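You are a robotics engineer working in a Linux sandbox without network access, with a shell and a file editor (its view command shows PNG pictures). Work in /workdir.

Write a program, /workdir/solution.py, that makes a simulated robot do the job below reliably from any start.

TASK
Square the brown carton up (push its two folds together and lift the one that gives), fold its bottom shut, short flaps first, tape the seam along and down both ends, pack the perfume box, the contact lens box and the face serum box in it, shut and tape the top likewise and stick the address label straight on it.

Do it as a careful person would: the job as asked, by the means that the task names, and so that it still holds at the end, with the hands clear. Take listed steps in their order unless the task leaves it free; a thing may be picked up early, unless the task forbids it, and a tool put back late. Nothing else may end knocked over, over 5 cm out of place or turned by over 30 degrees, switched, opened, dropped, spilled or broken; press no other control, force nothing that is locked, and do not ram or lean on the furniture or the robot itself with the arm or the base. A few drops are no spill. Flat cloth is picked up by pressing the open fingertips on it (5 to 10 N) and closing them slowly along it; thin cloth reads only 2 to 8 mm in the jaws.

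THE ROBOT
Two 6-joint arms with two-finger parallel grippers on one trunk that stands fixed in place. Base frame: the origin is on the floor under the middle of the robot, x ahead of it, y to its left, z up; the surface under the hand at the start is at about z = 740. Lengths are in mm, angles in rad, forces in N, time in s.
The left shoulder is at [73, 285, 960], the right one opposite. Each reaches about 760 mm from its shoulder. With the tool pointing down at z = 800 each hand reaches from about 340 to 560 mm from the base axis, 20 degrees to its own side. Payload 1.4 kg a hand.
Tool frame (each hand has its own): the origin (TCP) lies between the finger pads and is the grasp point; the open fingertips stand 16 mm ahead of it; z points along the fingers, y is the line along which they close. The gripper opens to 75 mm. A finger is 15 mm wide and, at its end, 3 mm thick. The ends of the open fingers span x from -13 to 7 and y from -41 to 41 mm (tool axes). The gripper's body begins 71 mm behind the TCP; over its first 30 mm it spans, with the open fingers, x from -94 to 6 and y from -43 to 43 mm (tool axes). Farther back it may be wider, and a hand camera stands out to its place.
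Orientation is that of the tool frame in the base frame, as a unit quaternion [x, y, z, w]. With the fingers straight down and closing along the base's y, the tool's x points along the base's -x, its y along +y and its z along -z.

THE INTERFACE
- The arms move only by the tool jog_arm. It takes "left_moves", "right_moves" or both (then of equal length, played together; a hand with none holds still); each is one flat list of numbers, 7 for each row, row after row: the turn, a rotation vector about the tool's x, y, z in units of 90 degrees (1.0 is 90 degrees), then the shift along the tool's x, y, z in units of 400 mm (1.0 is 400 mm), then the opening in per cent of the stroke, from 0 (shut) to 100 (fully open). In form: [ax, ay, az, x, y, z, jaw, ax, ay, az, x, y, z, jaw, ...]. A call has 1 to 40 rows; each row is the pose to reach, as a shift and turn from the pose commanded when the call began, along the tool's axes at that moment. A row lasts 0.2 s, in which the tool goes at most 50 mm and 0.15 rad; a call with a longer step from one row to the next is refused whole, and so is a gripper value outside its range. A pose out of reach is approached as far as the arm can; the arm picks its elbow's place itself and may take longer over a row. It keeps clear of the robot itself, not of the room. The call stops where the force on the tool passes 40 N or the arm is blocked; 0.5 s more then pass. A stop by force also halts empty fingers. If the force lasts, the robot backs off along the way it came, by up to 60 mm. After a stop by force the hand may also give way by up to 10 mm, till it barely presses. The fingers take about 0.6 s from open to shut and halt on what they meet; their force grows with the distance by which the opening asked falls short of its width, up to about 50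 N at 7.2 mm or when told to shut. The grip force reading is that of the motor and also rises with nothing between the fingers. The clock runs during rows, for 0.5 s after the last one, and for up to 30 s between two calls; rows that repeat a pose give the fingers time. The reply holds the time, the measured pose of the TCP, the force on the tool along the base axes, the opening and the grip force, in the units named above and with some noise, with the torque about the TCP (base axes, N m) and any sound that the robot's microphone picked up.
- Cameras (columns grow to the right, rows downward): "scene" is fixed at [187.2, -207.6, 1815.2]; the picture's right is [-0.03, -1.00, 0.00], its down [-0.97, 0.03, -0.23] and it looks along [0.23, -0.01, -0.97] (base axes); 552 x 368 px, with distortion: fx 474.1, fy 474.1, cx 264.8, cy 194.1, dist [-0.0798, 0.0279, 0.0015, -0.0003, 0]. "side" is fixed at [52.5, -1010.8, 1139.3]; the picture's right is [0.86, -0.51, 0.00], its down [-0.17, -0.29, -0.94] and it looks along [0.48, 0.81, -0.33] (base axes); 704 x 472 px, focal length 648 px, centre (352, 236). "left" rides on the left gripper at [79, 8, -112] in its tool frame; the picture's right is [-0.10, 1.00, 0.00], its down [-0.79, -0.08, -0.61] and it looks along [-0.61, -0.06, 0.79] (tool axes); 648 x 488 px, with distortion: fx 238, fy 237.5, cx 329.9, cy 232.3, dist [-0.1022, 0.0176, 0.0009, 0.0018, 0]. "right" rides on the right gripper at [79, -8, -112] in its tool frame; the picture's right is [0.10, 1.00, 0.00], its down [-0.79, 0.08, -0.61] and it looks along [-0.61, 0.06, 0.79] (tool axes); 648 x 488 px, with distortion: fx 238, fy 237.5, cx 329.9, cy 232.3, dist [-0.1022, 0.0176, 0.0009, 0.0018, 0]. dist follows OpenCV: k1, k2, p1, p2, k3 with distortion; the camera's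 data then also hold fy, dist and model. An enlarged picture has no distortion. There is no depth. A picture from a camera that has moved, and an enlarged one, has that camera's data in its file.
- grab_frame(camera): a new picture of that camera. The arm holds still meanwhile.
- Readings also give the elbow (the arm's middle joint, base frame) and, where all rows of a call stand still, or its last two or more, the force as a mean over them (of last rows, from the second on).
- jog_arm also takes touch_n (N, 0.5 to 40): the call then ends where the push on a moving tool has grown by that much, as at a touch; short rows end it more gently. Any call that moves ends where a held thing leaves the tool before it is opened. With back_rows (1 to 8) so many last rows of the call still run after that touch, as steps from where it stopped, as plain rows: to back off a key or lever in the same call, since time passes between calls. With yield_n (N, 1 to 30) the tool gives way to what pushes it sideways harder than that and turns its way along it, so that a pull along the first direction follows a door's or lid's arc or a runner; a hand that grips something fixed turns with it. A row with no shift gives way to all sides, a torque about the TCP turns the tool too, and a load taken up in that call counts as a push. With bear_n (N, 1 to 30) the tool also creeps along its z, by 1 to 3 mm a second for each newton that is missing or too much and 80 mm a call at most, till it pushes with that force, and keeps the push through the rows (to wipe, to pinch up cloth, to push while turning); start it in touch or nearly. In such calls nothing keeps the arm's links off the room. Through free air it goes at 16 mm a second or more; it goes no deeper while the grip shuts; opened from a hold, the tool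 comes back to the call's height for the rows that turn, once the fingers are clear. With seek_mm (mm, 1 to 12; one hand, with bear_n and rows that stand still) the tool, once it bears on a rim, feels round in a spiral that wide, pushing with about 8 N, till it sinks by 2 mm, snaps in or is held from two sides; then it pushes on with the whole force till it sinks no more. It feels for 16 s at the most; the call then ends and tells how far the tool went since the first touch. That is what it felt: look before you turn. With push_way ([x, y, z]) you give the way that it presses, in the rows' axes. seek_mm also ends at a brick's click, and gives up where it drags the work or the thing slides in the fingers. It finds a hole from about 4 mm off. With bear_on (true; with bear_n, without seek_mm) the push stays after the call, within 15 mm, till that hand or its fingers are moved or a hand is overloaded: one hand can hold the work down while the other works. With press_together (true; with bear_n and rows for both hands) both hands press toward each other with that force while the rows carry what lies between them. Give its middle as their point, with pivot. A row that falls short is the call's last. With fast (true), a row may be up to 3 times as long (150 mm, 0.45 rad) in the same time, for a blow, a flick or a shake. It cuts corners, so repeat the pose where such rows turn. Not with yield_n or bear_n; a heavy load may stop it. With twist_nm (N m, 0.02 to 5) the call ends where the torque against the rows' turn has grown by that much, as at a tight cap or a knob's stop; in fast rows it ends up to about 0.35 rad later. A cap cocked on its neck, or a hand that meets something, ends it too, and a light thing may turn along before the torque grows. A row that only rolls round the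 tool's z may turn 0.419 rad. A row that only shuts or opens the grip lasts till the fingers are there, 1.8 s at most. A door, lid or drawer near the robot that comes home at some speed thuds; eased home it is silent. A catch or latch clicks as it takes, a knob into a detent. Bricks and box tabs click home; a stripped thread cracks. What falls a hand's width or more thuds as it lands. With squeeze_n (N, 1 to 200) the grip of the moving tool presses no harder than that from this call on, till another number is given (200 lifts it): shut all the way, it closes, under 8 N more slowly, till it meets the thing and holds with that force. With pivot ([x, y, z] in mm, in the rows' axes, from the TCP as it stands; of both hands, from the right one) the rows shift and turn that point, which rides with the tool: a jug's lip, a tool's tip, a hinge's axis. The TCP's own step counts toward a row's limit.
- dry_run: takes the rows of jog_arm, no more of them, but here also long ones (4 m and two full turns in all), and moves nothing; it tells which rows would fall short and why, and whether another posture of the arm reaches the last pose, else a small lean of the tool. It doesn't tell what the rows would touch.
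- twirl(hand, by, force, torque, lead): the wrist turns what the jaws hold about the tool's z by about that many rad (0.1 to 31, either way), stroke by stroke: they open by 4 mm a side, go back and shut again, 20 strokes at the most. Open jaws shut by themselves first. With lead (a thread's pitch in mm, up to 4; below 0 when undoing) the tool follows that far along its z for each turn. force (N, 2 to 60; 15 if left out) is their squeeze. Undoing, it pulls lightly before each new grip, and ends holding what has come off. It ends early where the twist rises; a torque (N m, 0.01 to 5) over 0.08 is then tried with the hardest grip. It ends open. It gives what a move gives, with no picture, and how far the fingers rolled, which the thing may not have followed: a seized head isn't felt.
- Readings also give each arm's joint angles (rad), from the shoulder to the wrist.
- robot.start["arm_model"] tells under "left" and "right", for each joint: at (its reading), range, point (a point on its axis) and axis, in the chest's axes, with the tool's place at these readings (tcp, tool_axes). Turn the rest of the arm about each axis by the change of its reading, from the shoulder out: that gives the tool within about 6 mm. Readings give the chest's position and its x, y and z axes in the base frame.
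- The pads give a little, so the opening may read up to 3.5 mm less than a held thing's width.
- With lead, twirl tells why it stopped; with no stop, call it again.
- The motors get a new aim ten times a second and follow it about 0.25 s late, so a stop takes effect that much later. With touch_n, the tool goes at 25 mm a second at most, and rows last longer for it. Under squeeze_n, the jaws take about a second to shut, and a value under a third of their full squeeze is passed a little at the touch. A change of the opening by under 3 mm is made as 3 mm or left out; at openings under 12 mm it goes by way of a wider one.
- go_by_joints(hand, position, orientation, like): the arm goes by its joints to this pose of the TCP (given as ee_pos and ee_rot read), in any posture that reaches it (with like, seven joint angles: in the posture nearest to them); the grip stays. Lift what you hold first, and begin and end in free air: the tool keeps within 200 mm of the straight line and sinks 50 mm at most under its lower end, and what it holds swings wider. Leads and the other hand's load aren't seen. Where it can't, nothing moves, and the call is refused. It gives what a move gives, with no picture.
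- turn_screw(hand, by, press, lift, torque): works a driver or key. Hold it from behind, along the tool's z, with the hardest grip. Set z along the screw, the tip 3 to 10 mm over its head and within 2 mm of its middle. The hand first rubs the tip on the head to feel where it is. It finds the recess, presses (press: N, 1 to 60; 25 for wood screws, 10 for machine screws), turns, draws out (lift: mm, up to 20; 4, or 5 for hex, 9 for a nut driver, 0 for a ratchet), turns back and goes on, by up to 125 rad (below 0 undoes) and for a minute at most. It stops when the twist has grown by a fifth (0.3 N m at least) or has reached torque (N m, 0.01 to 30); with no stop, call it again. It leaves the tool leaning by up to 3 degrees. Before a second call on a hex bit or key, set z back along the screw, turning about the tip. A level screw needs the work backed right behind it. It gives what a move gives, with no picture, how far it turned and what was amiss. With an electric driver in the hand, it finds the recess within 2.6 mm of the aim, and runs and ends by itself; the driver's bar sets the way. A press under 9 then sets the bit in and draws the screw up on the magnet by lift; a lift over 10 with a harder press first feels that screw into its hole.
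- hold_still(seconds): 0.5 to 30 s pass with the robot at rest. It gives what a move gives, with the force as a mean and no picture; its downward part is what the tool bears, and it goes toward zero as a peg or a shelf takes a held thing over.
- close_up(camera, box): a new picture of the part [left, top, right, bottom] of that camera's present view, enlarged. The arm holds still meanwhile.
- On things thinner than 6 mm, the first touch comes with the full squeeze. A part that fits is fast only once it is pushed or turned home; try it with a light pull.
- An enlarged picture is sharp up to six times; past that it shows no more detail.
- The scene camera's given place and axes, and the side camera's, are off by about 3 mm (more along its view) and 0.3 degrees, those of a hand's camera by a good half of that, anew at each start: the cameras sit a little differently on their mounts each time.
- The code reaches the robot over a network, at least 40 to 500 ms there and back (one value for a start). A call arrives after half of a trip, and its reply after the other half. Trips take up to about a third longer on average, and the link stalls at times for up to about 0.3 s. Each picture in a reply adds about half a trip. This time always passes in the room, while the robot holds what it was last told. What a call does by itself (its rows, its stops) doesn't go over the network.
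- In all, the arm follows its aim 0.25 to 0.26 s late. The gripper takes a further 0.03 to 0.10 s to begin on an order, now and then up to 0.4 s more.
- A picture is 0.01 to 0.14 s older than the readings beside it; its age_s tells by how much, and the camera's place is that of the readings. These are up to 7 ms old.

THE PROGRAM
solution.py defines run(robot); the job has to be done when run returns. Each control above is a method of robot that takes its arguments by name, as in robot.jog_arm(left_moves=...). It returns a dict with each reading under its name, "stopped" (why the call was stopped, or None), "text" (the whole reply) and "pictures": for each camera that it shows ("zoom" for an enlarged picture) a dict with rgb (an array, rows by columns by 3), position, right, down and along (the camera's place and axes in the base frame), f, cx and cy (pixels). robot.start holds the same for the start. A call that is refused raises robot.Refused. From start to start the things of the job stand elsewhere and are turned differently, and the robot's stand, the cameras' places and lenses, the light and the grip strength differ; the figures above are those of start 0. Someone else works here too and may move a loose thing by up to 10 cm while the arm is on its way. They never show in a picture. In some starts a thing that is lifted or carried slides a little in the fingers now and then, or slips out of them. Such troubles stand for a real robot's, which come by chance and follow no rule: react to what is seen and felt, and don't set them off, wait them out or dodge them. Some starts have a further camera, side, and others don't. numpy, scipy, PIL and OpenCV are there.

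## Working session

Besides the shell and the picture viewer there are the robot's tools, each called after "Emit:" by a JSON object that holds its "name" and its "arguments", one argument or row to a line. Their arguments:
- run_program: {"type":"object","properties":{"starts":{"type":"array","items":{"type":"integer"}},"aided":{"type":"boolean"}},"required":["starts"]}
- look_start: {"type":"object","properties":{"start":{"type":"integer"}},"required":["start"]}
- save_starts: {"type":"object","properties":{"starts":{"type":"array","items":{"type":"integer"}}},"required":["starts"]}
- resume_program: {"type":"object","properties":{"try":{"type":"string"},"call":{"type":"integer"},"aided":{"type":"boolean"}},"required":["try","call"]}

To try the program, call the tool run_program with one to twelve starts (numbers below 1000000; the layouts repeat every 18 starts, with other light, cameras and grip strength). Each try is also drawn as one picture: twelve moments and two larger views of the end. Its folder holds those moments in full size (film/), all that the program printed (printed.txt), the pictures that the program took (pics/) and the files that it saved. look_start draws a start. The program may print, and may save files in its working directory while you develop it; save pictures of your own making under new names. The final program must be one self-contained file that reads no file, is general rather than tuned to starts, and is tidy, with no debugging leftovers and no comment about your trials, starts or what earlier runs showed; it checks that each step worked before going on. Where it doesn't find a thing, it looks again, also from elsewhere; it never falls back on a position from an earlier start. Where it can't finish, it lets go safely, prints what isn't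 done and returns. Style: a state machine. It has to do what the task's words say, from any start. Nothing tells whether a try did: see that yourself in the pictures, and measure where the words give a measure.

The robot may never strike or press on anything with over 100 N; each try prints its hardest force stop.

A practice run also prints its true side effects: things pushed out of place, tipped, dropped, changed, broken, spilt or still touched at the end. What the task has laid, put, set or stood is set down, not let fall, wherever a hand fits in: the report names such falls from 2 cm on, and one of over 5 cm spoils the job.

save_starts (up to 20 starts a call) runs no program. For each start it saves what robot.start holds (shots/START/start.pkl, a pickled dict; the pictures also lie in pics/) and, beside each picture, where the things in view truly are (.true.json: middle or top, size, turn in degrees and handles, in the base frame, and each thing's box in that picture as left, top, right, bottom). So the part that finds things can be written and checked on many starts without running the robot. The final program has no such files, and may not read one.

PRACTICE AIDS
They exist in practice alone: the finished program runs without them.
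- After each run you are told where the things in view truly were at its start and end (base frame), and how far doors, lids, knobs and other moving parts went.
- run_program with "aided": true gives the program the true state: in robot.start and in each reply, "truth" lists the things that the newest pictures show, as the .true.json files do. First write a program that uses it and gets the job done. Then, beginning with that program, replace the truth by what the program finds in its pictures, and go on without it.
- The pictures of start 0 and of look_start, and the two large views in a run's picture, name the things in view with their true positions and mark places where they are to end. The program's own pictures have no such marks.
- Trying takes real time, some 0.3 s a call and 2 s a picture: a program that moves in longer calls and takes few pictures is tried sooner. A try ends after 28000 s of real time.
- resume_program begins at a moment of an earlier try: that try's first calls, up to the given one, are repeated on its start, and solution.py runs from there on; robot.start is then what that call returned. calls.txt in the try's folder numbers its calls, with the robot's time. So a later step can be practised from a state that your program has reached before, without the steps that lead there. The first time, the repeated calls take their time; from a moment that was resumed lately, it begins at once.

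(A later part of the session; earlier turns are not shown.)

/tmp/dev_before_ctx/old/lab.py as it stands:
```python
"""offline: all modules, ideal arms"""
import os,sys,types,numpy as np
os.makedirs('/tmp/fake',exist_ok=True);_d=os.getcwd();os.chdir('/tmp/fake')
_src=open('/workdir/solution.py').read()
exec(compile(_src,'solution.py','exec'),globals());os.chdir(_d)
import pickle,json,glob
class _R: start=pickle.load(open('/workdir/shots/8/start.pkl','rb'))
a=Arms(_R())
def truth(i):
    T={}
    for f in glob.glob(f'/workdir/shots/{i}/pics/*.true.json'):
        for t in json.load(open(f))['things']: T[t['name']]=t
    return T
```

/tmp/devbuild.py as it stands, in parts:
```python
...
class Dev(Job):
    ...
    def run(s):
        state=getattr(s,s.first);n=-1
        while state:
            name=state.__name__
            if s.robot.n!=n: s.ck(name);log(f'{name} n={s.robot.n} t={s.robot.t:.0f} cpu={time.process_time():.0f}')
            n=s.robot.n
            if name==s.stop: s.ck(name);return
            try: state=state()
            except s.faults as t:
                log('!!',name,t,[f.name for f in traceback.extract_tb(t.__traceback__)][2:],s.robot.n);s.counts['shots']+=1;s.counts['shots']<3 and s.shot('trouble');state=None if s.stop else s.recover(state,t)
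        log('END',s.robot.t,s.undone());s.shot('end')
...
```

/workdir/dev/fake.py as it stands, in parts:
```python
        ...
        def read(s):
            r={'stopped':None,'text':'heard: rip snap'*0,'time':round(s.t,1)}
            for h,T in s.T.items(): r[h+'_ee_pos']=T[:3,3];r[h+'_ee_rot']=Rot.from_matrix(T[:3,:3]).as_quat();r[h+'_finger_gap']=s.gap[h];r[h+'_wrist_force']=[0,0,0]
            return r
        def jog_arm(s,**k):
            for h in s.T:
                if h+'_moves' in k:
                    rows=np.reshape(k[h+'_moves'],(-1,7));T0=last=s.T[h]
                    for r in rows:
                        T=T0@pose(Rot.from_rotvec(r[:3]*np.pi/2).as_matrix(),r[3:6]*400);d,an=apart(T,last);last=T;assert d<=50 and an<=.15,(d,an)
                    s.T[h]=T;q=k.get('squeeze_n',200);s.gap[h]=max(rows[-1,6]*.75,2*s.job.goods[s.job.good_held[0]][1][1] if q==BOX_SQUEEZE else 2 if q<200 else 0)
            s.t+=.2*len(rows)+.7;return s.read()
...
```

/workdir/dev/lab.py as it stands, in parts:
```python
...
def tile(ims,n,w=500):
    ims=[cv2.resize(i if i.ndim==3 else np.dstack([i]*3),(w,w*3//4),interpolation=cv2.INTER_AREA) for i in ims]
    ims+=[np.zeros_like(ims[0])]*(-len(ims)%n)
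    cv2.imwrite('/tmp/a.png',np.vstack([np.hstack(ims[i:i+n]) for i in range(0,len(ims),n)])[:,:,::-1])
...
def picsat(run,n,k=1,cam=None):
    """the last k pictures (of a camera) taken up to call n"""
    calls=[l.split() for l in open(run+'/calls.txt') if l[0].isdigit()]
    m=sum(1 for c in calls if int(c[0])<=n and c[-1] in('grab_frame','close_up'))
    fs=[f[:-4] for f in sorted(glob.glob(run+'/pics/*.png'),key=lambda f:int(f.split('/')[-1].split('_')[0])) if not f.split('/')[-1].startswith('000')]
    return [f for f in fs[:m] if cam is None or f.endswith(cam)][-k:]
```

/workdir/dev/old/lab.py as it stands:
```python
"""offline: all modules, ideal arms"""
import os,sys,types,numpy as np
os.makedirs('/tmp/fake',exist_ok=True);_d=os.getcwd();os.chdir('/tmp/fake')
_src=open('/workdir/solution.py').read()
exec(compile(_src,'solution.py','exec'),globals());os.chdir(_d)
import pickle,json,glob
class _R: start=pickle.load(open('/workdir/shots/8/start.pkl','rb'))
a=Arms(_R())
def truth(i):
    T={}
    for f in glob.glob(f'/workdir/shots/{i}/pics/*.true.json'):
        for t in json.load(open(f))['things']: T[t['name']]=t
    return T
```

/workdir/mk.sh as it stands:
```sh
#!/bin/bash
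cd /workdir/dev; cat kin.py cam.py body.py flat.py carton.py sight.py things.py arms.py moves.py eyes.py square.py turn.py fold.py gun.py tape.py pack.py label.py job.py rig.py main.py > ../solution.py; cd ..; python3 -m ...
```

View /tmp/a.png

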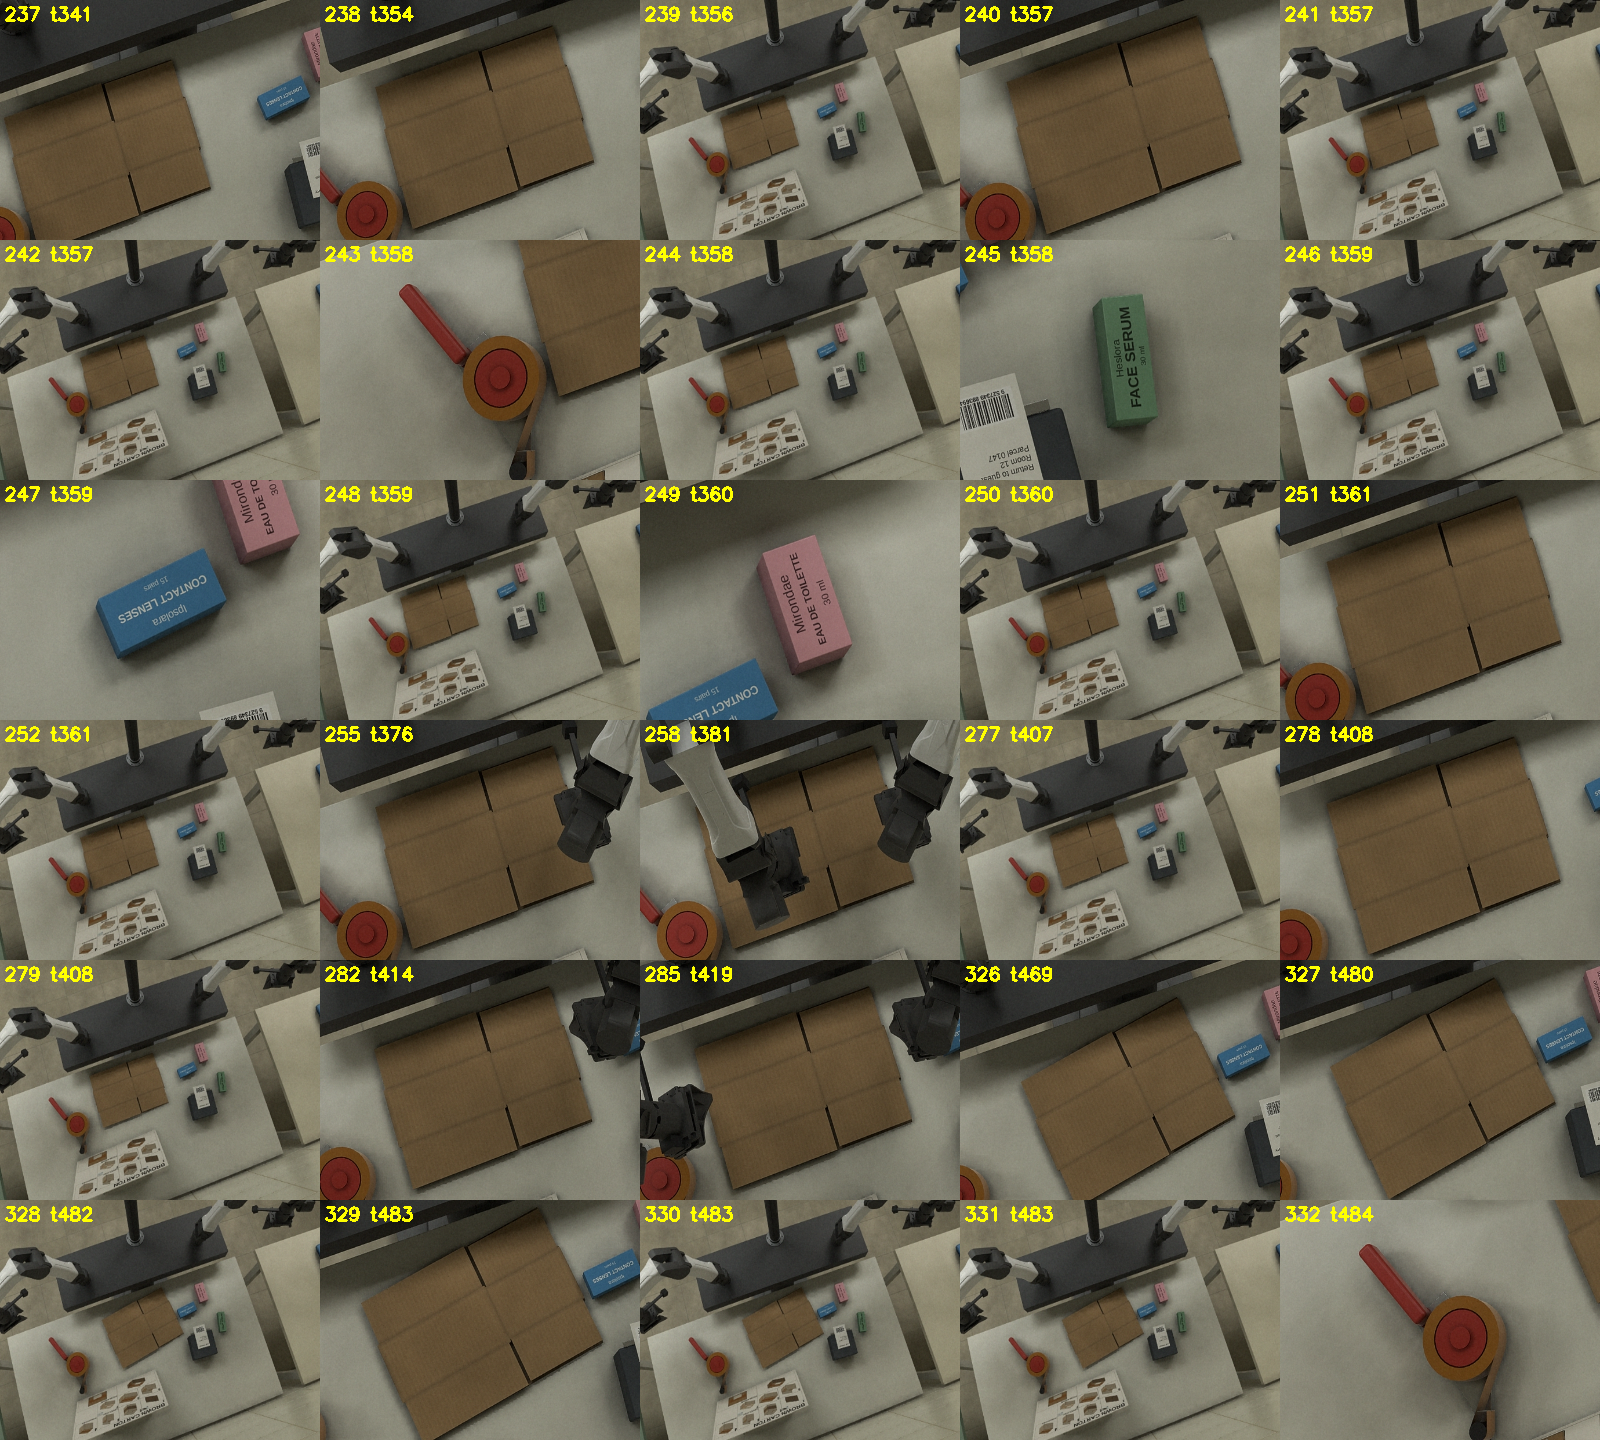

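```bash
cd /workdir; cat dev/arms.py | sed -n 60,317p; awk '$1>=165 && $1<=330{printf "%s:%d%s ", $1,$2,($4=="jog_arm"?"":substr($4,1,1))}' runs/121_start9046/calls.txt
```

```text
        self.load = {h: None for h in HANDS}
        self.random = np.random.default_rng(0)
        self.heard = ""
        self.adrift = set()
        self.failures = Counter()
        self.guard = None

    def raw(self, hand):
        return pose(Rot.from_quat(self.reading[hand + "_ee_rot"]).as_matrix(), self.reading[hand + "_ee_pos"])

    def true(self, hand, T, fix=None):
        fix = self.fix[hand] if fix is None else fix
        return shifted(chain(hand, solve(hand, T)[0] + fix[:6])[0], fix[6:])

    def solve(self, hand, T):
        """The motors' angles for a true pose, and their distance from the joints' ends."""
        q, margin = solve(hand, shifted(T, -self.fix[hand][6:]))
        own = q - self.fix[hand][:6]
        return own, min(margin, np.min(own - Q_LOW), np.min(Q_HIGH - own))

    def forward(self, hand, q):
        return shifted(chain(hand, q + self.fix[hand][:6])[0], self.fix[hand][6:])

    def at(self, hand):
        return self.true(hand, self.raw(hand))

    def aim(self, hand):
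        return self.true(hand, self.sent[hand])

    def miss(self, hand, T=None):
        """How far the fingertips are from where they are aimed, or from where they would be with the tool at T."""
        return apply(self.at(hand), TIP) - apply(self.aim(hand) if T is None else T, TIP)

    def gap(self, hand):
        return float(self.reading[hand + "_finger_gap"])

    def force(self, hand):
        return np.array(self.reading.get(hand + "_mean force", self.reading[hand + "_wrist_force"]), float)

    def balls(self, hand, T=None, gap=None):
        T = self.at(hand) if T is None else T
        return balls_at(hand, T, self.gap(hand) if gap is None else gap, self.load[hand])

    def rest(self, seconds=0.5):
        self.reading = self.robot.hold_still(seconds=seconds)

    def play(self, paths, jaws=None, **options):
        """Plays true poses as rows."""
        self.jaw.update(jaws or {})
        count = max(map(len, paths.values()))
        raws = {}
        for hand, path in paths.items():
            solved = [self.solve(hand, T) for T in path]
            if min(margin for _, margin in solved) < min(0, self.solve(hand, self.aim(hand))[1] - 0.01):
                raise Trouble(f"the {hand} hand can't reach that far")
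            raws[hand] = [chain(hand, q)[0] for q, _ in solved]
            raws[hand] += raws[hand][-1:] * (count - len(path))
        for first in range(0, count, 40):
            rows = {}
            for hand, path in raws.items():
                steps = [inv(self.sent[hand]) @ T for T in path[first:first + 40]]
                rows[hand + "_moves"] = [float(v) for D in steps
                                         for v in (*rotvec(D[:3, :3]) / (np.pi / 2), *D[:3, 3] / 400, self.jaw[hand])]
            self.reading = self.robot.jog_arm(**rows, **options)
            self.heard += "".join(line for line in self.reading["text"].split("\n") if "heard" in line)
            self.sent.update({hand: path[:first + 40][-1] for hand, path in raws.items()})
            if self.reading["stopped"]:
                self.sent = {h: self.raw(h) for h in HANDS}
                self.adrift.clear()
                why = self.reading["stopped"]
                self.load.update({h: None for h in HANDS if "left the tool" in why and f"({h} hand)" in why})
                raise Stopped(why.split(";")[0])
            if "out of reach" in self.reading["text"]:
                self.adrift.update(raws)
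                lost = [h for h in raws if apart(self.sent[h], self.raw(h))[0] > 20]
                self.sent.update({h: self.raw(h) for h in lost})
                if lost:
                    raise Trouble("an arm fell short of its way")

    def regain(self, hand):
        """After a row that fell short the robot's aim isn't known; in free air this gives it a known one."""
        for T in (self.sent[hand], self.raw(hand)):
            if hand in self.adrift:
                with suppress(self.robot.Refused):
                    self.reading = self.robot.go_by_joints(
                        hand=hand, position=T[:3, 3].tolist(), orientation=Rot.from_matrix(T[:3, :3]).as_quat().tolist(),
                        like=list(self.reading[hand + "_joint angles"]))
                    self.sent[hand] = T
                    self.adrift.discard(hand)

    def follow(self, ways, speed=150.0, spin=0.5, jaws=None, **options):
        """Takes each hand from its aim through its poses, all in step, setting off and arriving gently."""
        count = max(map(len, ways.values()))
        ways = {h: [self.aim(h)] + list(w) + list(w[-1:]) * (count - len(w)) for h, w in ways.items()}
        times = [0.0]
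        for i in range(count):
            need = 1e-4
            for hand, way in ways.items():
                far, turn = apart(way[i], way[i + 1])
                swing = np.abs(self.solve(hand, way[i])[0] - self.solve(hand, way[i + 1])[0]).max()
                need = max(need, far / min(speed, 220), turn / min(spin, 0.65), swing / 0.8)
            times.append(times[-1] + need)
        rows = int(np.ceil(times[-1] / 0.2)) + (1 if times[-1] > 0.4 else 0)
        pace = np.ones(rows)
        pace[[0, -1]] = 0.5
        moments = np.interp(np.cumsum(pace) / pace.sum() * times[-1], times, np.arange(count + 1))
        legs = np.minimum(moments.astype(int), count - 1)
        paths = {h: [blend(w[i], w[i + 1], m - i) for i, m in zip(legs, moments)] for h, w in ways.items()}
        self.play(paths, jaws, **options)

    def move(self, hand, *way, **options):
        self.follow({hand: way}, **options)

    def shift(self, hand, by, **options):
        self.move(hand, shifted(self.aim(hand), np.asarray(by, float)), **options)

    def lower(self, hand, poses, speed=70.0):
        """Takes the hand down pose by pose. Tells whether it got there, or has come to bear on something and gone no farther."""
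        free = self.miss(hand)[2]
        for T in poses:
            self.move(hand, T, speed=speed)
            if self.miss(hand)[2] > free + 6:
                return False
        return True

    def back_off(self, hand, way=None):
        """Draws the hand back from where it stands, as far as it can: along its fingers unless a way is given, else upward."""
        T = self.at(hand)
        room = min(self.own_room(hand, T, self.balls(hand, T)), 10) - 1

        def free(P):
            return self.solve(hand, P)[1] > 0.01 and self.own_room(hand, P, self.balls(hand, P)) > room

        ways = (-T[:3, 2] if way is None else way, unit(Z - T[:3, 2]), Z)
        stops = max((list(takewhile(free, [shifted(T, d * w) for d in (0, 15, 30, 45, 60)])) for w in ways), key=len)
        if apart(T, self.park[hand])[0] > 60:
            with suppress(Trouble):
                self.move(hand, self.aim(hand), *stops, speed=60)

    def grip(self, hand, opening, **options):
        """Opens or shuts the fingers to so many mm."""
        self.play({hand: [self.aim(hand)]}, {hand: float(np.clip(opening / STROKE * 100, 0, 100))}, **options)

    def settle(self, goals, within=0.6, tries=3):
        """Trims the aims till the hands are read at their goals."""
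        for _ in range(tries):
            off = {h: T for h, T in goals.items()
                   if apart(T, self.at(h))[0] > within or apart(T, self.at(h))[1] > within / 100}
            if not off:
                return
            if max(np.linalg.norm(self.miss(h)) for h in off) > 20:
                raise Trouble("a hand is held up by something")
            self.follow({h: [T @ inv(self.at(h)) @ self.aim(h)] for h, T in off.items()})

    def levers(self, hand, T, on_tool):
        """Joint torques (N mm) for each newton along the base axes at a point of the tool."""
        _, points, axes = chain(hand, self.solve(hand, T)[0] + self.fix[hand][:6])
        return np.cross(axes, apply(T, on_tool) - self.fix[hand][6:] - points)

    def exerting(self, hand, T, *pushes):
        """The aim at which the soft arm stands at T while it exerts these (point of the tool, force)."""
        torque = sum(self.levers(hand, T, point) @ force for point, force in pushes)
        return self.forward(hand, self.solve(hand, T)[0] + torque / STIFFNESS)

    def felt(self, hand, on_tool, *known):
        """The force that the tool exerts at a point, besides the known ones, judged by how the joints give way."""
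        T = self.at(hand)
        give = self.solve(hand, self.aim(hand))[0] - self.solve(hand, T)[0]
        give -= sum(self.levers(hand, T, point) @ force for point, force in known) / STIFFNESS
        return np.linalg.lstsq(self.levers(hand, T, on_tool) / STIFFNESS[:, None], give, rcond=None)[0]

    def press_through(self, ways, speed=50.0):
        """Leads loaded hands through poses, adding to each pose what the arm has given way so far."""
        for goals in zip(*ways.values()):
            aims = {}
            for hand, T in zip(ways, goals):
                give = self.solve(hand, self.aim(hand))[0] - self.solve(hand, self.at(hand))[0]
                aims[hand] = [self.forward(hand, self.solve(hand, T)[0] + give)]
            self.follow(aims, speed)

    def own_room(self, hand, T, balls):
        """How far the balls stay from their own upper arm, and from the berth that the motors keep round the trunk."""
        read = carried(T @ inv(chain(hand, self.solve(hand, T)[0])[0]), balls)
        read[CAMERA_BALL, 3] -= 9
        return min(clearance(read, BERTH), own_clearance(hand, T, balls))

    def room(self, hand, T, boxes, others, gap=None):
        """How far hand, load and arm stay from the boxes, the table, the trunk and the other arm's balls."""
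        balls = self.balls(hand, T, gap)
        return min(clearance(balls, boxes + [TOP]), ball_clearance(balls, others) - 10, self.own_room(hand, T, balls))

    def route(self, hand, goal, boxes, keep=20.0):
        """Poses that lead the hand by its joints to the goal, clear of everything."""
        others = self.balls(OTHER[hand])
        start = self.aim(hand)
        (first, _), (last, margin) = self.solve(hand, start), self.solve(hand, goal)
        if margin < 0:
            raise Trouble(f"the {hand} hand can't reach that far")
        ends = [(T, self.room(hand, T, boxes, others)) for T in (start, goal)]
        if ends[1][1] < TIGHT - 2:
            raise Trouble(f"no room for the {hand} hand there")

        def poses(a, b):
            n = int(np.abs(b - a).max() / 0.05) + 1
            return [self.forward(hand, a + (b - a) * (i + 1) / n) for i in range(n)]

        def clear(a, b):
            way = poses(a, b)
            for T in way[len(way) // 2::2] + way[::2]:
                need = min([keep] + [room - 2 + 0.15 * apart(T, end)[0] for end, room in ends])
                if self.room(hand, T, boxes, others) < need:
                    return False
            return True

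        def lifted(T, q):
            ups = [self.solve(hand, shifted(T, dz * Z + dx * X)) for dz in (60, 130, 210, 300) for dx in (0, -60)]
            return [q] + [up for up, margin in ups if margin > 0.02 and clear(q, up)]

        def length(stops):
            return sum(np.abs(b - a).max() for a, b in zip(stops[:-1], stops[1:]))

        def joined(stops):
            return [T for a, b in zip(stops[:-1], stops[1:]) for T in poses(a, b)]

        if clear(first, last):
            return poses(first, last)
        outs, ins = lifted(start, first), lifted(goal, last)
        for stops in sorted(([first, a, b, last] for a in outs for b in ins), key=length):
            if clear(stops[1], stops[2]):
                return joined(stops)
        for attempt in range(150):
            a, b = outs[self.random.integers(len(outs))], ins[self.random.integers(len(ins))]
            via = np.clip((a + b) / 2 + self.random.normal(0, 0.25 + attempt / 200, 6), Q_LOW + 0.15, Q_HIGH - 0.15)
            same = np.abs(self.solve(hand, self.forward(hand, via))[0] - via).max() < 1e-3
            way = joined([first, a, via, b, last]) if same and clear(a, via) and clear(via, b) else None
            if way and min(self.solve(hand, T)[1] for T in way) > 0:
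                return way
        raise Trouble(f"no clear way for the {hand} hand")

    def lowered(self, hand, way, boxes):
        """The same way, but as low over the table as there is room."""
        others = self.balls(OTHER[hand])

        def free(T):
            return self.solve(hand, T)[1] > 0.1 and self.room(hand, T, boxes, others) > 30

        depths = vec(0, *[15 * len(list(takewhile(free, [shifted(T, -d * Z) for d in range(15, 181, 15)]))) for T in way[1:-1]], 0)
        steps = np.arange(len(depths))
        return [shifted(T, -np.min(depths + 12 * np.abs(steps - n)) * Z) for n, T in enumerate(way)]

    def travel(self, hand, goal, boxes, keep=20.0, guarded=True, low=False):
        """Takes the hand to a pose, and lets the guard see whether the work is still where it was."""
        self.regain(hand)
        way = self.route(hand, goal, boxes, keep)
        self.follow({hand: self.lowered(hand, way, boxes) if low else way}, 220, 0.65)
        self.regain(hand)
        if guarded and self.guard:
            self.guard()
165:235 166:236 167:237 168:238 169:239 170:240 171:240 172:241 173:242 174:243 175:243 176:244 177:246 178:248 179:249 180:251 181:253 182:254 183:256 184:257 185:258 186:260 187:261 188:262 189:269 190:270 191:271 192:272 193:273 194:274 195:275 196:276 197:276 198:278 199:280 200:282 201:284 202:285 203:287 204:288 205:289 206:290 207:291 208:293 209:294 210:300 211:301 212:303 213:304 214:305 215:305 216:306 217:307 218:308 219:309 220:312 221:313 222:315 223:317 224:318 225:319 226:320 227:321 228:323 229:324 230:326 231:327 232:329 233:330 234:332 235:335 236:341 237:341c 238:353c 239:355g 240:356c 241:356g 242:356g 243:357c 244:357g 245:358c 246:358g 247:359c 248:359g 249:359c 250:359g 251:360c 252:360g 253:371 254:376 255:376c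 256:377 257:380 258:381c 259:382 260:384 261:385 262:385 263:387 264:388 265:389 266:390 267:391 268:392 269:393 270:394 271:394 272:395 273:396 274:398 275:402 276:406 277:406g 278:407c 279:407g 280:409 281:414 282:414c 283:415 284:418 285:418c 286:420 287:421 288:422 289:423 290:424 291:425 292:426 293:427 294:427 295:428 296:429 297:430 298:431 299:432 300:433 301:434 302:434 303:435 304:436 305:438 306:438 307:439 308:440 309:441 310:442 311:443 312:445 313:446 314:447 315:448 316:450 317:451 318:453 319:455 320:456 321:458 322:459 323:461 324:464 325:468 326:468c 327:479c 328:481g 329:482c 330:482g 
```

```bash
cd /workdir; cat > dev/main.py <<'E'
def run(robot):
    Dev(robot, 'stand_up').run()
E
sed -i 's/state=None if s.stop else s.recove/state=s.recove/' dev/rig.py; grep -n "s.recove" dev/rig.py | cut -c150-330; sed -n 1,58p dev/square.py; ./mk.sh; cp solution.py /tmp/devbuild.py; sed -n '/    def attempt/,/    def views/p' dev/job.py | head -30
```

```text
d s.shot('trouble');state=s.recover(state,t)

# ---------------------------------------------------------------- sliding the flat carton and squaring it up

FLAT_SKEW, GAPING, SQUARED, FLAT_TOP, SLACK = 2.0, 10.0, 70.0, 10.0, 7.0
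PRESS_AT, FOLD_AT = {LEFT: -80.0, RIGHT: 90.0}, {LEFT: -109.0, RIGHT: 264.0}
# The left fingers are shut. The right ones are a little open: the outer one pushes and the inner one stays over the fold.
FOLD_GAP = {LEFT: 0.0, RIGHT: 20.0}
EDGE = {LEFT: vec(-1.5, -3, 16), RIGHT: vec(-1.5, -FOLD_GAP[RIGHT] / 2, 16)}


def opened(C, skew=FLAT_SKEW):
    """The flat carton at C, with its walls raised to so many degrees."""
    K = Carton(C, skew * DEG)
    return K.copy(C @ pose(np.eye(3), BOARD / 2 * Z - K.wall(0)[0]))


def flat_frame(K):
    """The frame of the flat carton that a lying one came from."""
    return K.T @ pose(np.eye(3), K.wall(0)[0] - BOARD / 2 * Z)


def over_flat(C, hand, pitch, lean):
    return C[:3, :3] @ down(90, pitch, -SIDE[hand] * lean)


def slide_way(K, N, boxes):
    """The flat's poses on the way from K to N that has most room, and that room."""
    A, B = flat_frame(K), flat_frame(N)
    corners = [blend(A, B, 0.5)] + [pose(M[:3, :3], (P[0, 3], Q[1, 3], TABLE)) for M in (A, B) for P, Q in ((A, B), (B, A))]
    ways = [[blend(P, Q, s) for P, Q in ((A, via), (via, B)) for s in (0.25, 0.5, 0.75, 1)] for via in corners]
    rooms = [min(10, *(carton_room(opened(C), boxes) for C in way[1:])) for way in ways]
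    return [A] + ways[int(np.argmax(rooms))], max(rooms)


def press_posture(arms, way, hand, boxes):
    """Shut fingertips on top of the flat; at(number of the flat's pose on its way, height)."""

    def at(option, n, up=0):
        pitches, lean, near, inset = option
        R = over_flat(way[n], hand, np.interp(n, (0, 8), pitches), lean)
        return placed(R, apply(way[n], (PRESS_AT[hand] + inset, -near, FLAT_TOP + up)))

    def steps(at):
        pulling = [shifted(at(n), 15 * unit((at(n) - at(n - 3))[:3, 3] + 1e-6)) for n in (4, 8)]
        return [(at(*stop), boxes, []) for stop in ((0, 45), (0, 0), (4, 0), (8, 0), (8, 45))] + [(T, [], []) for T in pulling]

    options = choices(((0, 0), (10, 10), (10, 0), (20, 5), (20, 20), (32, 20)), (18, 26, 35), (0, 35, -35), (0, 30, 55, 85))
    return choose(arms, hand, at, options, steps, 0, 10)


def sliding_spare(arms, K, N, boxes):
    way, room = slide_way(K, N, boxes)
    return min(room, *(press_posture(arms, way, h, boxes).spare for h in HANDS)) - 2


def slide(arms, K, N, boxes):
    """Drags the flat carton over the table under the fingertips of both hands, which lead it by their slack."""
    way, _ = slide_way(K, N, boxes)
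    def attempt(self, what, tries=TRIES):
        """Counts a try, and tells how many went before it."""
        self.counts[what] += 1
        if self.counts[what] > tries:
            raise Spent(f"I didn't manage to {what}")
        return self.counts[what] - 1

    # -------- knowing where things are

    def around(self, *but):
        """What hands and carton keep clear of."""
        if self.front is None:
            return self.beyond + [block(500, 0, 0, (700, 1600, 80))]
        things = dict(self.goods, gun=gun_box(self.G), feeder=feeder_box(self.L), label=(self.L, vec(*LABEL_HALF, 3)))
        return self.beyond + [box for name, box in things.items() if name not in but]

    def everything(self, *but):
        return self.around(*but) + (self.K.panels() if self.K else [])

    def park(self):
        """Takes both hands out of the scene camera's way, the one with the shorter way first if it can."""
        arms = self.arms
        far = {h: apart(arms.aim(h), arms.park[h])[0] for h in HANDS}
        away = sorted((h for h in HANDS if far[h] > 30), key=far.get)
        for hand in away[:-1]:
            with suppress(Trouble):
                arms.travel(hand, arms.park[hand], self.everything(), guarded=False)
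                away.remove(hand)
        for hand in away[::-1]:
            arms.travel(hand, arms.park[hand], self.everything(), guarded=False)
```

Emit:
{"name": "run_program", "arguments": {
  "starts": [9046]
}}

```text
start 9046: the program ran to its end; ended at 480 s after 338 calls; force stops 1, the hardest at 40 N; side effects: none; picture: runs/122_start9046/film.png
truly, at the start (base frame, mm): brown carton middle [389.0, -74.0, 742.0], turned -124.0 degrees; perfume box middle [240.0, 118.0, 758.0], turned 168.0 degrees; brown carton inside top [353.0, -49.0, 818.0], turned -124.0 degrees; contact lens box middle [336.0, 159.0, 753.0], turned -84.0 degrees; face serum box middle [448.0, 312.0, 757.0], turned 167.0 degrees; address label middle [482.0, 176.0, 815.0], turned -94.0 degrees; label feeder middle [515.0, 173.0, 777.0], turned -94.0 degrees; brown carton back bottom flap middle [231.0, -148.0, 751.0], turned to 0.0 degrees (shut 90.0, open 0.0); brown carton front bottom flap middle [316.0, -24.0, 742.0], turned to 0.0 degrees (shut 90.0, open 0.0); brown carton left bottom flap middle [336.0, -1.0, 748.0], turned to 0.0 degrees (shut 90.0, open 0.0); brown carton back wall middle [305.0, -198.0, 751.0], turned to 178.0 degrees (shut 90.0, open 0.0); brown carton left wall middle [407.0, -49.0, 748.0], turned to 2.0 degrees (shut 90.0, open 0.0); brown carton right wall middle [288.0, -223.0, 744.0], turned to 2.0 degrees (shut 90.0, open 0.0); brown carton back top flap middle [378.0, -248.0, 751.0], turned to 0.0 degrees (shut 90.0, open 0.0); brown carton left top flap middle [477.0, -97.0, 748.0], turned to 0.0 degrees (shut 90.0, open 0.0); brown carton front top flap middle [463.0, -124.0, 742.0], turned to 0.0 degrees (shut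 90.0, open 0.0)
truly, at the end (base frame, mm): brown carton middle [326.0, -62.0, 742.0], turned -91.0 degrees; perfume box middle [282.0, 257.0, 758.0], turned -180.0 degrees; brown carton inside top [281.0, -61.0, 818.0], turned -91.0 degrees; contact lens box middle [336.0, 159.0, 753.0], turned -84.0 degrees; face serum box middle [448.0, 312.0, 757.0], turned 167.0 degrees; address label middle [482.0, 176.0, 815.0], turned -94.0 degrees; red tape gun middle [379.0, -475.0, 769.0], turned 25.0 degrees
truly, parts that move: brown carton back bottom flap turns from 90 (shut) to 0 (open) degrees: 0 at the start, 0 to 0 on the way, 0 at the end; brown carton front bottom flap turns from 90 (shut) to 0 (open) degrees: 0 at the start, 0 to 0.2 on the way, 0.2 at the end; brown carton left bottom flap turns from 90 (shut) to 0 (open) degrees: 0 at the start, 0 to 0 on the way, 0 at the end; brown carton back wall turns from 90 (shut) to 0 (open) degrees: 178 at the start, 45 to 178 on the way, 87.9 at the end; brown carton left wall turns from 90 (shut) to 0 (open) degrees: 2 at the start, 2 to 135 on the way, 92.1 at the end; brown carton right wall turns from 90 (shut) to 0 (open) degrees: 2 at the start, 2 to 135 on the way, 92.1 at the end; brown carton back top flap turns from 90 (shut) to 0 (open) degrees: 0 at the start, 0 to 0 on the way, 0 at the end; brown carton left top flap turns from 90 (shut) to 0 (open) degrees: 0 at the start, 0 to 0 on the way, 0 at the end
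square: stopped in row 5 (right hand): the force on the tool passed its limit at 40 N (the readings are from after the stop) (hand on the other arm)
```

```bash
cd /workdir; sed -n '/^square/,$p' runs/122_start9046/log.txt | cut -c1-220; echo; grep -h "  . touch\|  . pushed" runs/115_start902[2-9]/log.txt | cut -c1-120 | head -20
```

```text
square n=156 t=204 cpu=38
  . touch [-113.4  -22.3    2.5] [266.6 -20.1   4.5]
  . pushed 9.3 19 [-50.8 -15.3  41.1] [133.5 -23.8  29.1] 20.1
  . fold 35 [48.1 40.3] [ 7.7  3.6 -1.4]
  . pushed 10.6 23 [ 22.6 -13.6  65.3] [119.9 -23.4  35.9] 20.1
  . fold 35 [97.7 23.5] [ 16.    1.4 -13.7]
  . pushed 8.2 23 [ 84.  -14.9  85.5] [132.1 -25.1  31.6] 20.1
  . fold 35 [143.   22.6] [ 18.8   0.5 -20. ]
   TEXT[233] stopped in row 5 (right hand): the force on the tool passed its limit at 40 N (the readings are from after the stop) (hand on the other arm); the commanded pose is now the measured one
!! square stopped in row 5 (right hand): the force on the tool passed its limit at 40 N (the readings are from after the stop) (hand on the other arm) ['square', 'swing', 'lead', 'follow', 'play'] 233
  . TROUBLE square stopped in row 5 (right hand): the force on the tool passed its limit at 40 N (the readings are from after the stop) (hand on the other arm)
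  . seen 315 -212 L yaw -3 skew 3 [0 0 0 0] 0.95
  . flat [ 318.9 -137. ] -2.9 0.61
  . see gun 0.88 0.68
clear_table n=253 t=334 cpu=52
  . flat [ 318.9 -137. ] -2.9 0.64
  . place 320 -155 L yaw 0 skew 2 [0 0 0 0] 4.4
  . slid [-1.2  1.4 -3. ] [8.3 0.9 3.9]
lay_ready n=278 t=384 cpu=62
  . flat [316.7 -86.2] -1.5 0.6
square n=283 t=392 cpu=63
  . touch [-112.3  -21.7    2.4] [261.6 -21.    1.6]
  . pushed 9.3 19 [-112.3  -24.4    5. ] [240.1 -13.7   9.7] 21.3
  . fold 35 [145.9  30.6] [15.7  2.9  2. ]
  . fold 95 [152.9  95.8] [ 1.8 -0.7 11.6]
  . fold 136 [147.8 135.5] [ 4.2 -3.4  3. ]
  . seen 320 -62 L yaw -1 skew 93 [0 0 0 0] 0.88
square n=338 t=471 cpu=75

  . touch [-113.9  -22.7   -2.4] [266.3 -20.1   5.7]
  . pushed 9.3 19 [-112.4  -21.1    0.8] [232.8 -20.6  11.8] 21.1
  . pushed 10.6 23 [-112.2  -20.8    0.7] [230.9 -19.5  13.2] 21.4
  . pushed 8.2 23 [-112.3  -20.8    0.8] [230.3 -16.4  10.5] 21.4
  . touch [-114.9  -21.8   -2.4] [267.  -20.3   5.6]
  . pushed 9.3 19 [-112.3  -20.6   -0. ] [232.7 -20.7  11.9] 21.1
  . touch [-115.6  -23.4   -1. ] [265.4 -21.    7.2]
  . pushed 9.3 19 [-112.4  -22.8    2.7] [231.7 -20.   12.6] 21.1
  . touch [-112.4  -20.3    0.2] [265.2 -20.7   5.7]
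  . pushed 9.3 19 [-108.2  -21.2    2.8] [244.7 -19.1  13. ] 20.7
  . touch [-112.3  -21.4    1.6] [265.3 -20.    4.8]
  . pushed 9.3 19 [-109.5  -20.6    3.3] [239.7 -18.8  11.4] 21.1
  . touch [-116.4  -23.1    0.4] [265.7 -18.6   3.6]
  . pushed 9.3 19 [-114.2  -21.3    3.6] [238.  -17.7  10.4] 21.1
  . pushed 10.6 23 [-116.   -21.2    3.8] [233.  -20.9  10.7] 21.4
  . touch [-113.5  -22.4    2. ] [265.  -21.4   6. ]
  . pushed 9.3 19 [-110.2  -23.2    5.7] [236.1 -19.5  12. ] 21.0
  . touch [-112.3  -22.8    4.4] [268.  -18.6   2. ]
  . pushed 9.3 19 [-108.8  -23.2    7.2] [245.9 -18.5   9.8] 21.3
  . touch [-114.3  -22.    -0.7] [266.4 -19.6   2.5]
```

```bash
cd /workdir; cat > solution.py <<'E'
import numpy as np
def run(robot):
    def wig(h):
        robot.jog_arm(**{h+'_moves':[v for z in (-20,-40,-40) for v in (0,0,0,0,0,z/400,100)]})
        r=robot.jog_arm(**{h+'_moves':[v for z in (20,40,40,40) for v in (0,0,0,0,0,z/400,100)]})
        return r[h+'_ee_pos']
    print('left',wig('left'),wig('left'))
    for k in range(3):
        r=robot.jog_arm(right_moves=[v for i in range(1,30) for v in (0,0,0,0,0,10*i/400,100)])
        print(r['stopped'],r['right_ee_pos'],r['left_ee_pos'])
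        print('left',wig('left'))
E
awk '$1>=326 && $1<=560 && $4!="jog_arm"{printf "%s:%d%s ", $1,$2,substr($4,1,1)}' runs/121_start9046/calls.txt; sed -n '/    def let_go/,/    def look_anew/p;/    def recover/,/    def let_go/p' dev/job.py; grep -n "def touch_down" -A22 dev/moves.py | cut -d- -f2-
```

```text
326:468c 327:479c 328:481g 329:482c 330:482g 331:482g 332:484c 333:484g 334:484c 335:484g 336:485c 337:485g 338:486c 339:486g 340:487c 341:487g 344:503c 347:508c 367:534g 368:535c 369:535g 372:541c 375:545c 383:561c 384:573c 385:575g 386:576c 387:576g 388:576g 389:577c 390:577g 391:578c 392:578g 393:578c 394:578g 395:579c 396:579g 397:580c 398:580g 401:586c 404:591c 412:606c 413:618c 414:621g 415:621c 416:621g 417:622g 418:623c 419:623g 420:623c 421:623g 422:624c 423:624g 424:625c 425:625g 426:626c 427:626g 430:632c 433:636c 439:645g 441:648g 443:653c 444:665c 445:667g 446:668c 447:668g 448:668g 449:670c 450:670g 451:670c 452:670g 453:671c 454:671g 455:672c 456:672g 457:673c 458:673g 461:690c 464:694c 502:748h 509:759c 510:773c 513:788c 521:809c 524:824c 541:868h 548:884c 551:896c     def let_go(self, anywhere):
        """Puts down what the hands hold, but for the label, and draws them back."""
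        arms = self.arms
        for hand in HANDS:
            if anywhere and arms.load[hand] is not None and arms.gap(hand) > 15:
                with suppress(Trouble):
                    arms.lower(hand, [shifted(arms.aim(hand), -down * Z) for down in range(10, 300, 10)])
                arms.load[hand] = None
        if self.grip is not None and arms.load[RIGHT] is not None:
            arms.back_off(LEFT)
            arms.back_off(RIGHT, Z)
            self.return_gun()
        if self.good_held and arms.load[self.good_held[1]] is not None and arms.gap(self.good_held[1]) > 15:
            self.set_down()
        self.grip = self.good_held = None
        for hand in HANDS:
            if not self.label_held or self.label_held[0] != hand:
                arms.load[hand] = None
                if arms.gap(hand) > 0.6:
                    arms.grip(hand, max(arms.gap(hand) + 12, 30), squeeze_n=200)
                arms.back_off(hand)
        self.park()

    def recover(self, state, trouble):
    def recover(self, state, trouble):
        """Lets go, looks at everything anew, and tells which state to go on with."""
        """Lets go, looks at everything anew, and tells which state to go on with."""
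        print(f"{state.__name__}: {trouble}")
        print(f"{state.__name__}: {trouble}")
        note("TROUBLE", state.__name__, trouble)
        note("TROUBLE", state.__name__, trouble)
        for anywhere in (False, False, True, True):
        for anywhere in (False, False, True, True):
            with suppress(*self.faults):
            with suppress(*self.faults):
                self.let_go(anywhere)
                self.let_go(anywhere)
                if isinstance(trouble, Spent) or self.counts["trouble"] > 20:
                if isinstance(trouble, Spent) or self.counts["trouble"] > 20:
                    break
                    break
                self.counts["trouble"] += 1
                self.counts["trouble"] += 1
                return self.look_anew(state)
                return self.look_anew(state)
        return None
        return None


    def look_anew(self, state):
    def look_anew(self, state):
        if self.front is None:
            return self.find_flat
        if state == self.square:
            self.see_raised()
        if state in (self.clear_table, self.lay_ready) or self.K.skew < GAPING * DEG:
            state = self.clear_table
            self.see_flat()
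        else:
            self.see(8 * (not self.taped), 25, state in (self.stand_up, self.turn_over) or self.carrier()[0] is carry_by_flap)
        if state == self.pack:
            with suppress(Trouble):
                self.look_inside()
        with suppress(Trouble):
            self.see_gun()
        for name in list(self.goods):
            self.see_good(name)
        return state

    def undone(self):
        steps = [("taping the bottom", self.taped.get(BOTTOM)), *[(f"packing the {name}", name in self.inside) for name in GOODS],
                 ("taping the top", self.taped.get(LID)), ("the label", self.labelled), ("putting the tape gun back", self.tidied)]
        return ", ".join(step for step, done in steps if not done)


def run(robot):
    Job(robot).run()
80:def touch_down(arms, goals, force):
    """Lowers the fingertips till they bear on something with that force."""
    for _ in range(8):
        before = [arms.at(h)[2, 3] for h in goals]
        arms.follow({h: [bearing(arms, h, T, -force * Z)] for h, T in goals.items()}, 30)
        if max(z - arms.at(h)[2, 3] for z, h in zip(before, goals)) < 0.3:
            return
    raise Trouble("the fingertips met nothing")
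```

Emit:
{"name": "run_program", "arguments": {
  "starts": [0]
}}

```text
start 0: the program ran to its end; ended at 23 s after 13 calls; force stops 0; side effects: none; picture: runs/123_start0/film.png
truly, at the start (base frame, mm): brown carton middle [452.0, -280.0, 742.0], turned -75.0 degrees; perfume box middle [316.0, 31.0, 758.0], turned -53.0 degrees; brown carton inside top [409.0, -292.0, 818.0], turned -75.0 degrees; contact lens box middle [225.0, -164.0, 753.0], turned 95.0 degrees; face serum box middle [253.0, 154.0, 757.0], turned -68.0 degrees; address label middle [507.0, -85.0, 815.0], turned -71.0 degrees; brown carton left bottom flap middle [362.0, -273.0, 748.0], turned to 0.0 degrees (shut 90.0, open 0.0); brown carton front bottom flap middle [366.0, -303.0, 742.0], turned to 0.1 degrees (shut 90.0, open 0.0); brown carton left wall middle [444.0, -251.0, 748.0], turned to 2.0 degrees (shut 90.0, open 0.0); brown carton back bottom flap middle [405.0, -448.0, 751.0], turned to 0.0 degrees (shut 90.0, open 0.0); brown carton right bottom flap middle [417.0, -476.0, 744.0], turned to -0.0 degrees (shut 90.0, open 0.0); label feeder middle [539.0, -74.0, 777.0], turned -71.0 degrees; brown carton back wall middle [491.0, -425.0, 751.0], turned to 178.0 degrees (shut 90.0, open 0.0); brown carton left top flap middle [526.0, -229.0, 748.0], turned to 0.0 degrees (shut 90.0, open 0.0); brown carton front top flap middle [538.0, -257.0, 742.0], turned to 0.0 degrees (shut 90.0, open 0.0); brown carton back top flap middle [577.0, -402.0, 751.0], turned to -0.1 degrees (shut 90.0, open 0.0)
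truly, at the end (base frame, mm): brown carton middle [452.0, -280.0, 742.0], turned -75.0 degrees; perfume box middle [316.0, 31.0, 758.0], turned -53.0 degrees; brown carton inside top [409.0, -292.0, 818.0], turned -75.0 degrees; contact lens box middle [225.0, -164.0, 753.0], turned 95.0 degrees; face serum box middle [253.0, 154.0, 757.0], turned -68.0 degrees; address label middle [507.0, -85.0, 815.0], turned -71.0 degrees; brown carton front bottom flap middle [366.0, -303.0, 742.0], turned to 0.1 degrees (shut 90.0, open 0.0); brown carton left bottom flap middle [362.0, -273.0, 748.0], turned to 0.0 degrees (shut 90.0, open 0.0); brown carton left wall middle [444.0, -251.0, 748.0], turned to 2.0 degrees (shut 90.0, open 0.0); brown carton back bottom flap middle [405.0, -448.0, 751.0], turned to 0.0 degrees (shut 90.0, open 0.0); brown carton right bottom flap middle [417.0, -476.0, 744.0], turned to -0.0 degrees (shut 90.0, open 0.0); brown carton back wall middle [491.0, -425.0, 751.0], turned to 178.0 degrees (shut 90.0, open 0.0); brown carton left top flap middle [526.0, -229.0, 748.0], turned to 0.0 degrees (shut 90.0, open 0.0); brown carton front top flap middle [538.0, -257.0, 742.0], turned to 0.0 degrees (shut 90.0, open 0.0); label feeder middle [539.0, -74.0, 777.0], turned -71.0 degrees; brown carton back top flap middle [577.0, -402.0, 751.0], turned to -0.1 degrees (shut 90.0, open 0.0)
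truly, parts that move: brown carton left bottom flap turns from 90 (shut) to 0 (open) degrees: 0 at the start, 0 to 0 on the way, 0 at the end; brown carton front bottom flap turns from 90 (shut) to 0 (open) degrees: 0.1 at the start, 0.1 to 0.1 on the way, 0.1 at the end; brown carton left wall turns from 90 (shut) to 0 (open) degrees: 2 at the start, 2 to 2 on the way, 2 at the end; brown carton back bottom flap turns from 90 (shut) to 0 (open) degrees: 0 at the start, 0 to 0 on the way, 0 at the end; brown carton right bottom flap turns from 90 (shut) to 0 (open) degrees: -0 at the start, -0 to -0 on the way, -0 at the end; brown carton back wall turns from 90 (shut) to 0 (open) degrees: 178 at the start, 178 to 178 on the way, 178 at the end; brown carton left top flap turns from 90 (shut) to 0 (open) degrees: 0 at the start, 0 to 0 on the way, 0 at the end; brown carton front top flap turns from 90 (shut) to 0 (open) degrees: 0 at the start, 0 to 0 on the way, 0 at the end
left [274.1, -2.5, 955.8] [272.8, -1.5, 955.5]
None [241.9, -312.1, 756.9] [272.7, -1.4, 955.6]
left [273.1, -1.6, 954.7]
None [241.9, -312.1, 756.9] [273.1, -1.6, 954.7]
left [273.8, -2.1, 955.7]
None [241.9, -312.2, 756.9] [273.8, -2.1, 955.7]
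left [272.9, -1.5, 955.1]
```

```bash
cd /workdir; cat > /tmp/t.py <<'E'
exec(open('/workdir/dev/lab.py').read())
run='runs/121_start9046'
P=lambda n,c='scene':cv2.imread(picsat(run,n,1,c)[0]+'.png')[:,:,::-1]
ref=P(277).astype(int)
ims=[np.clip(np.abs(P(n).astype(int)-ref)*3,0,255).astype(np.uint8) for n in (328,385,450)]
ims+=[P(n,'zoom') for n in (375,404,433)]
tile(ims,3,480)
E
python3 /tmp/t.py
```

```text
(no output)
```

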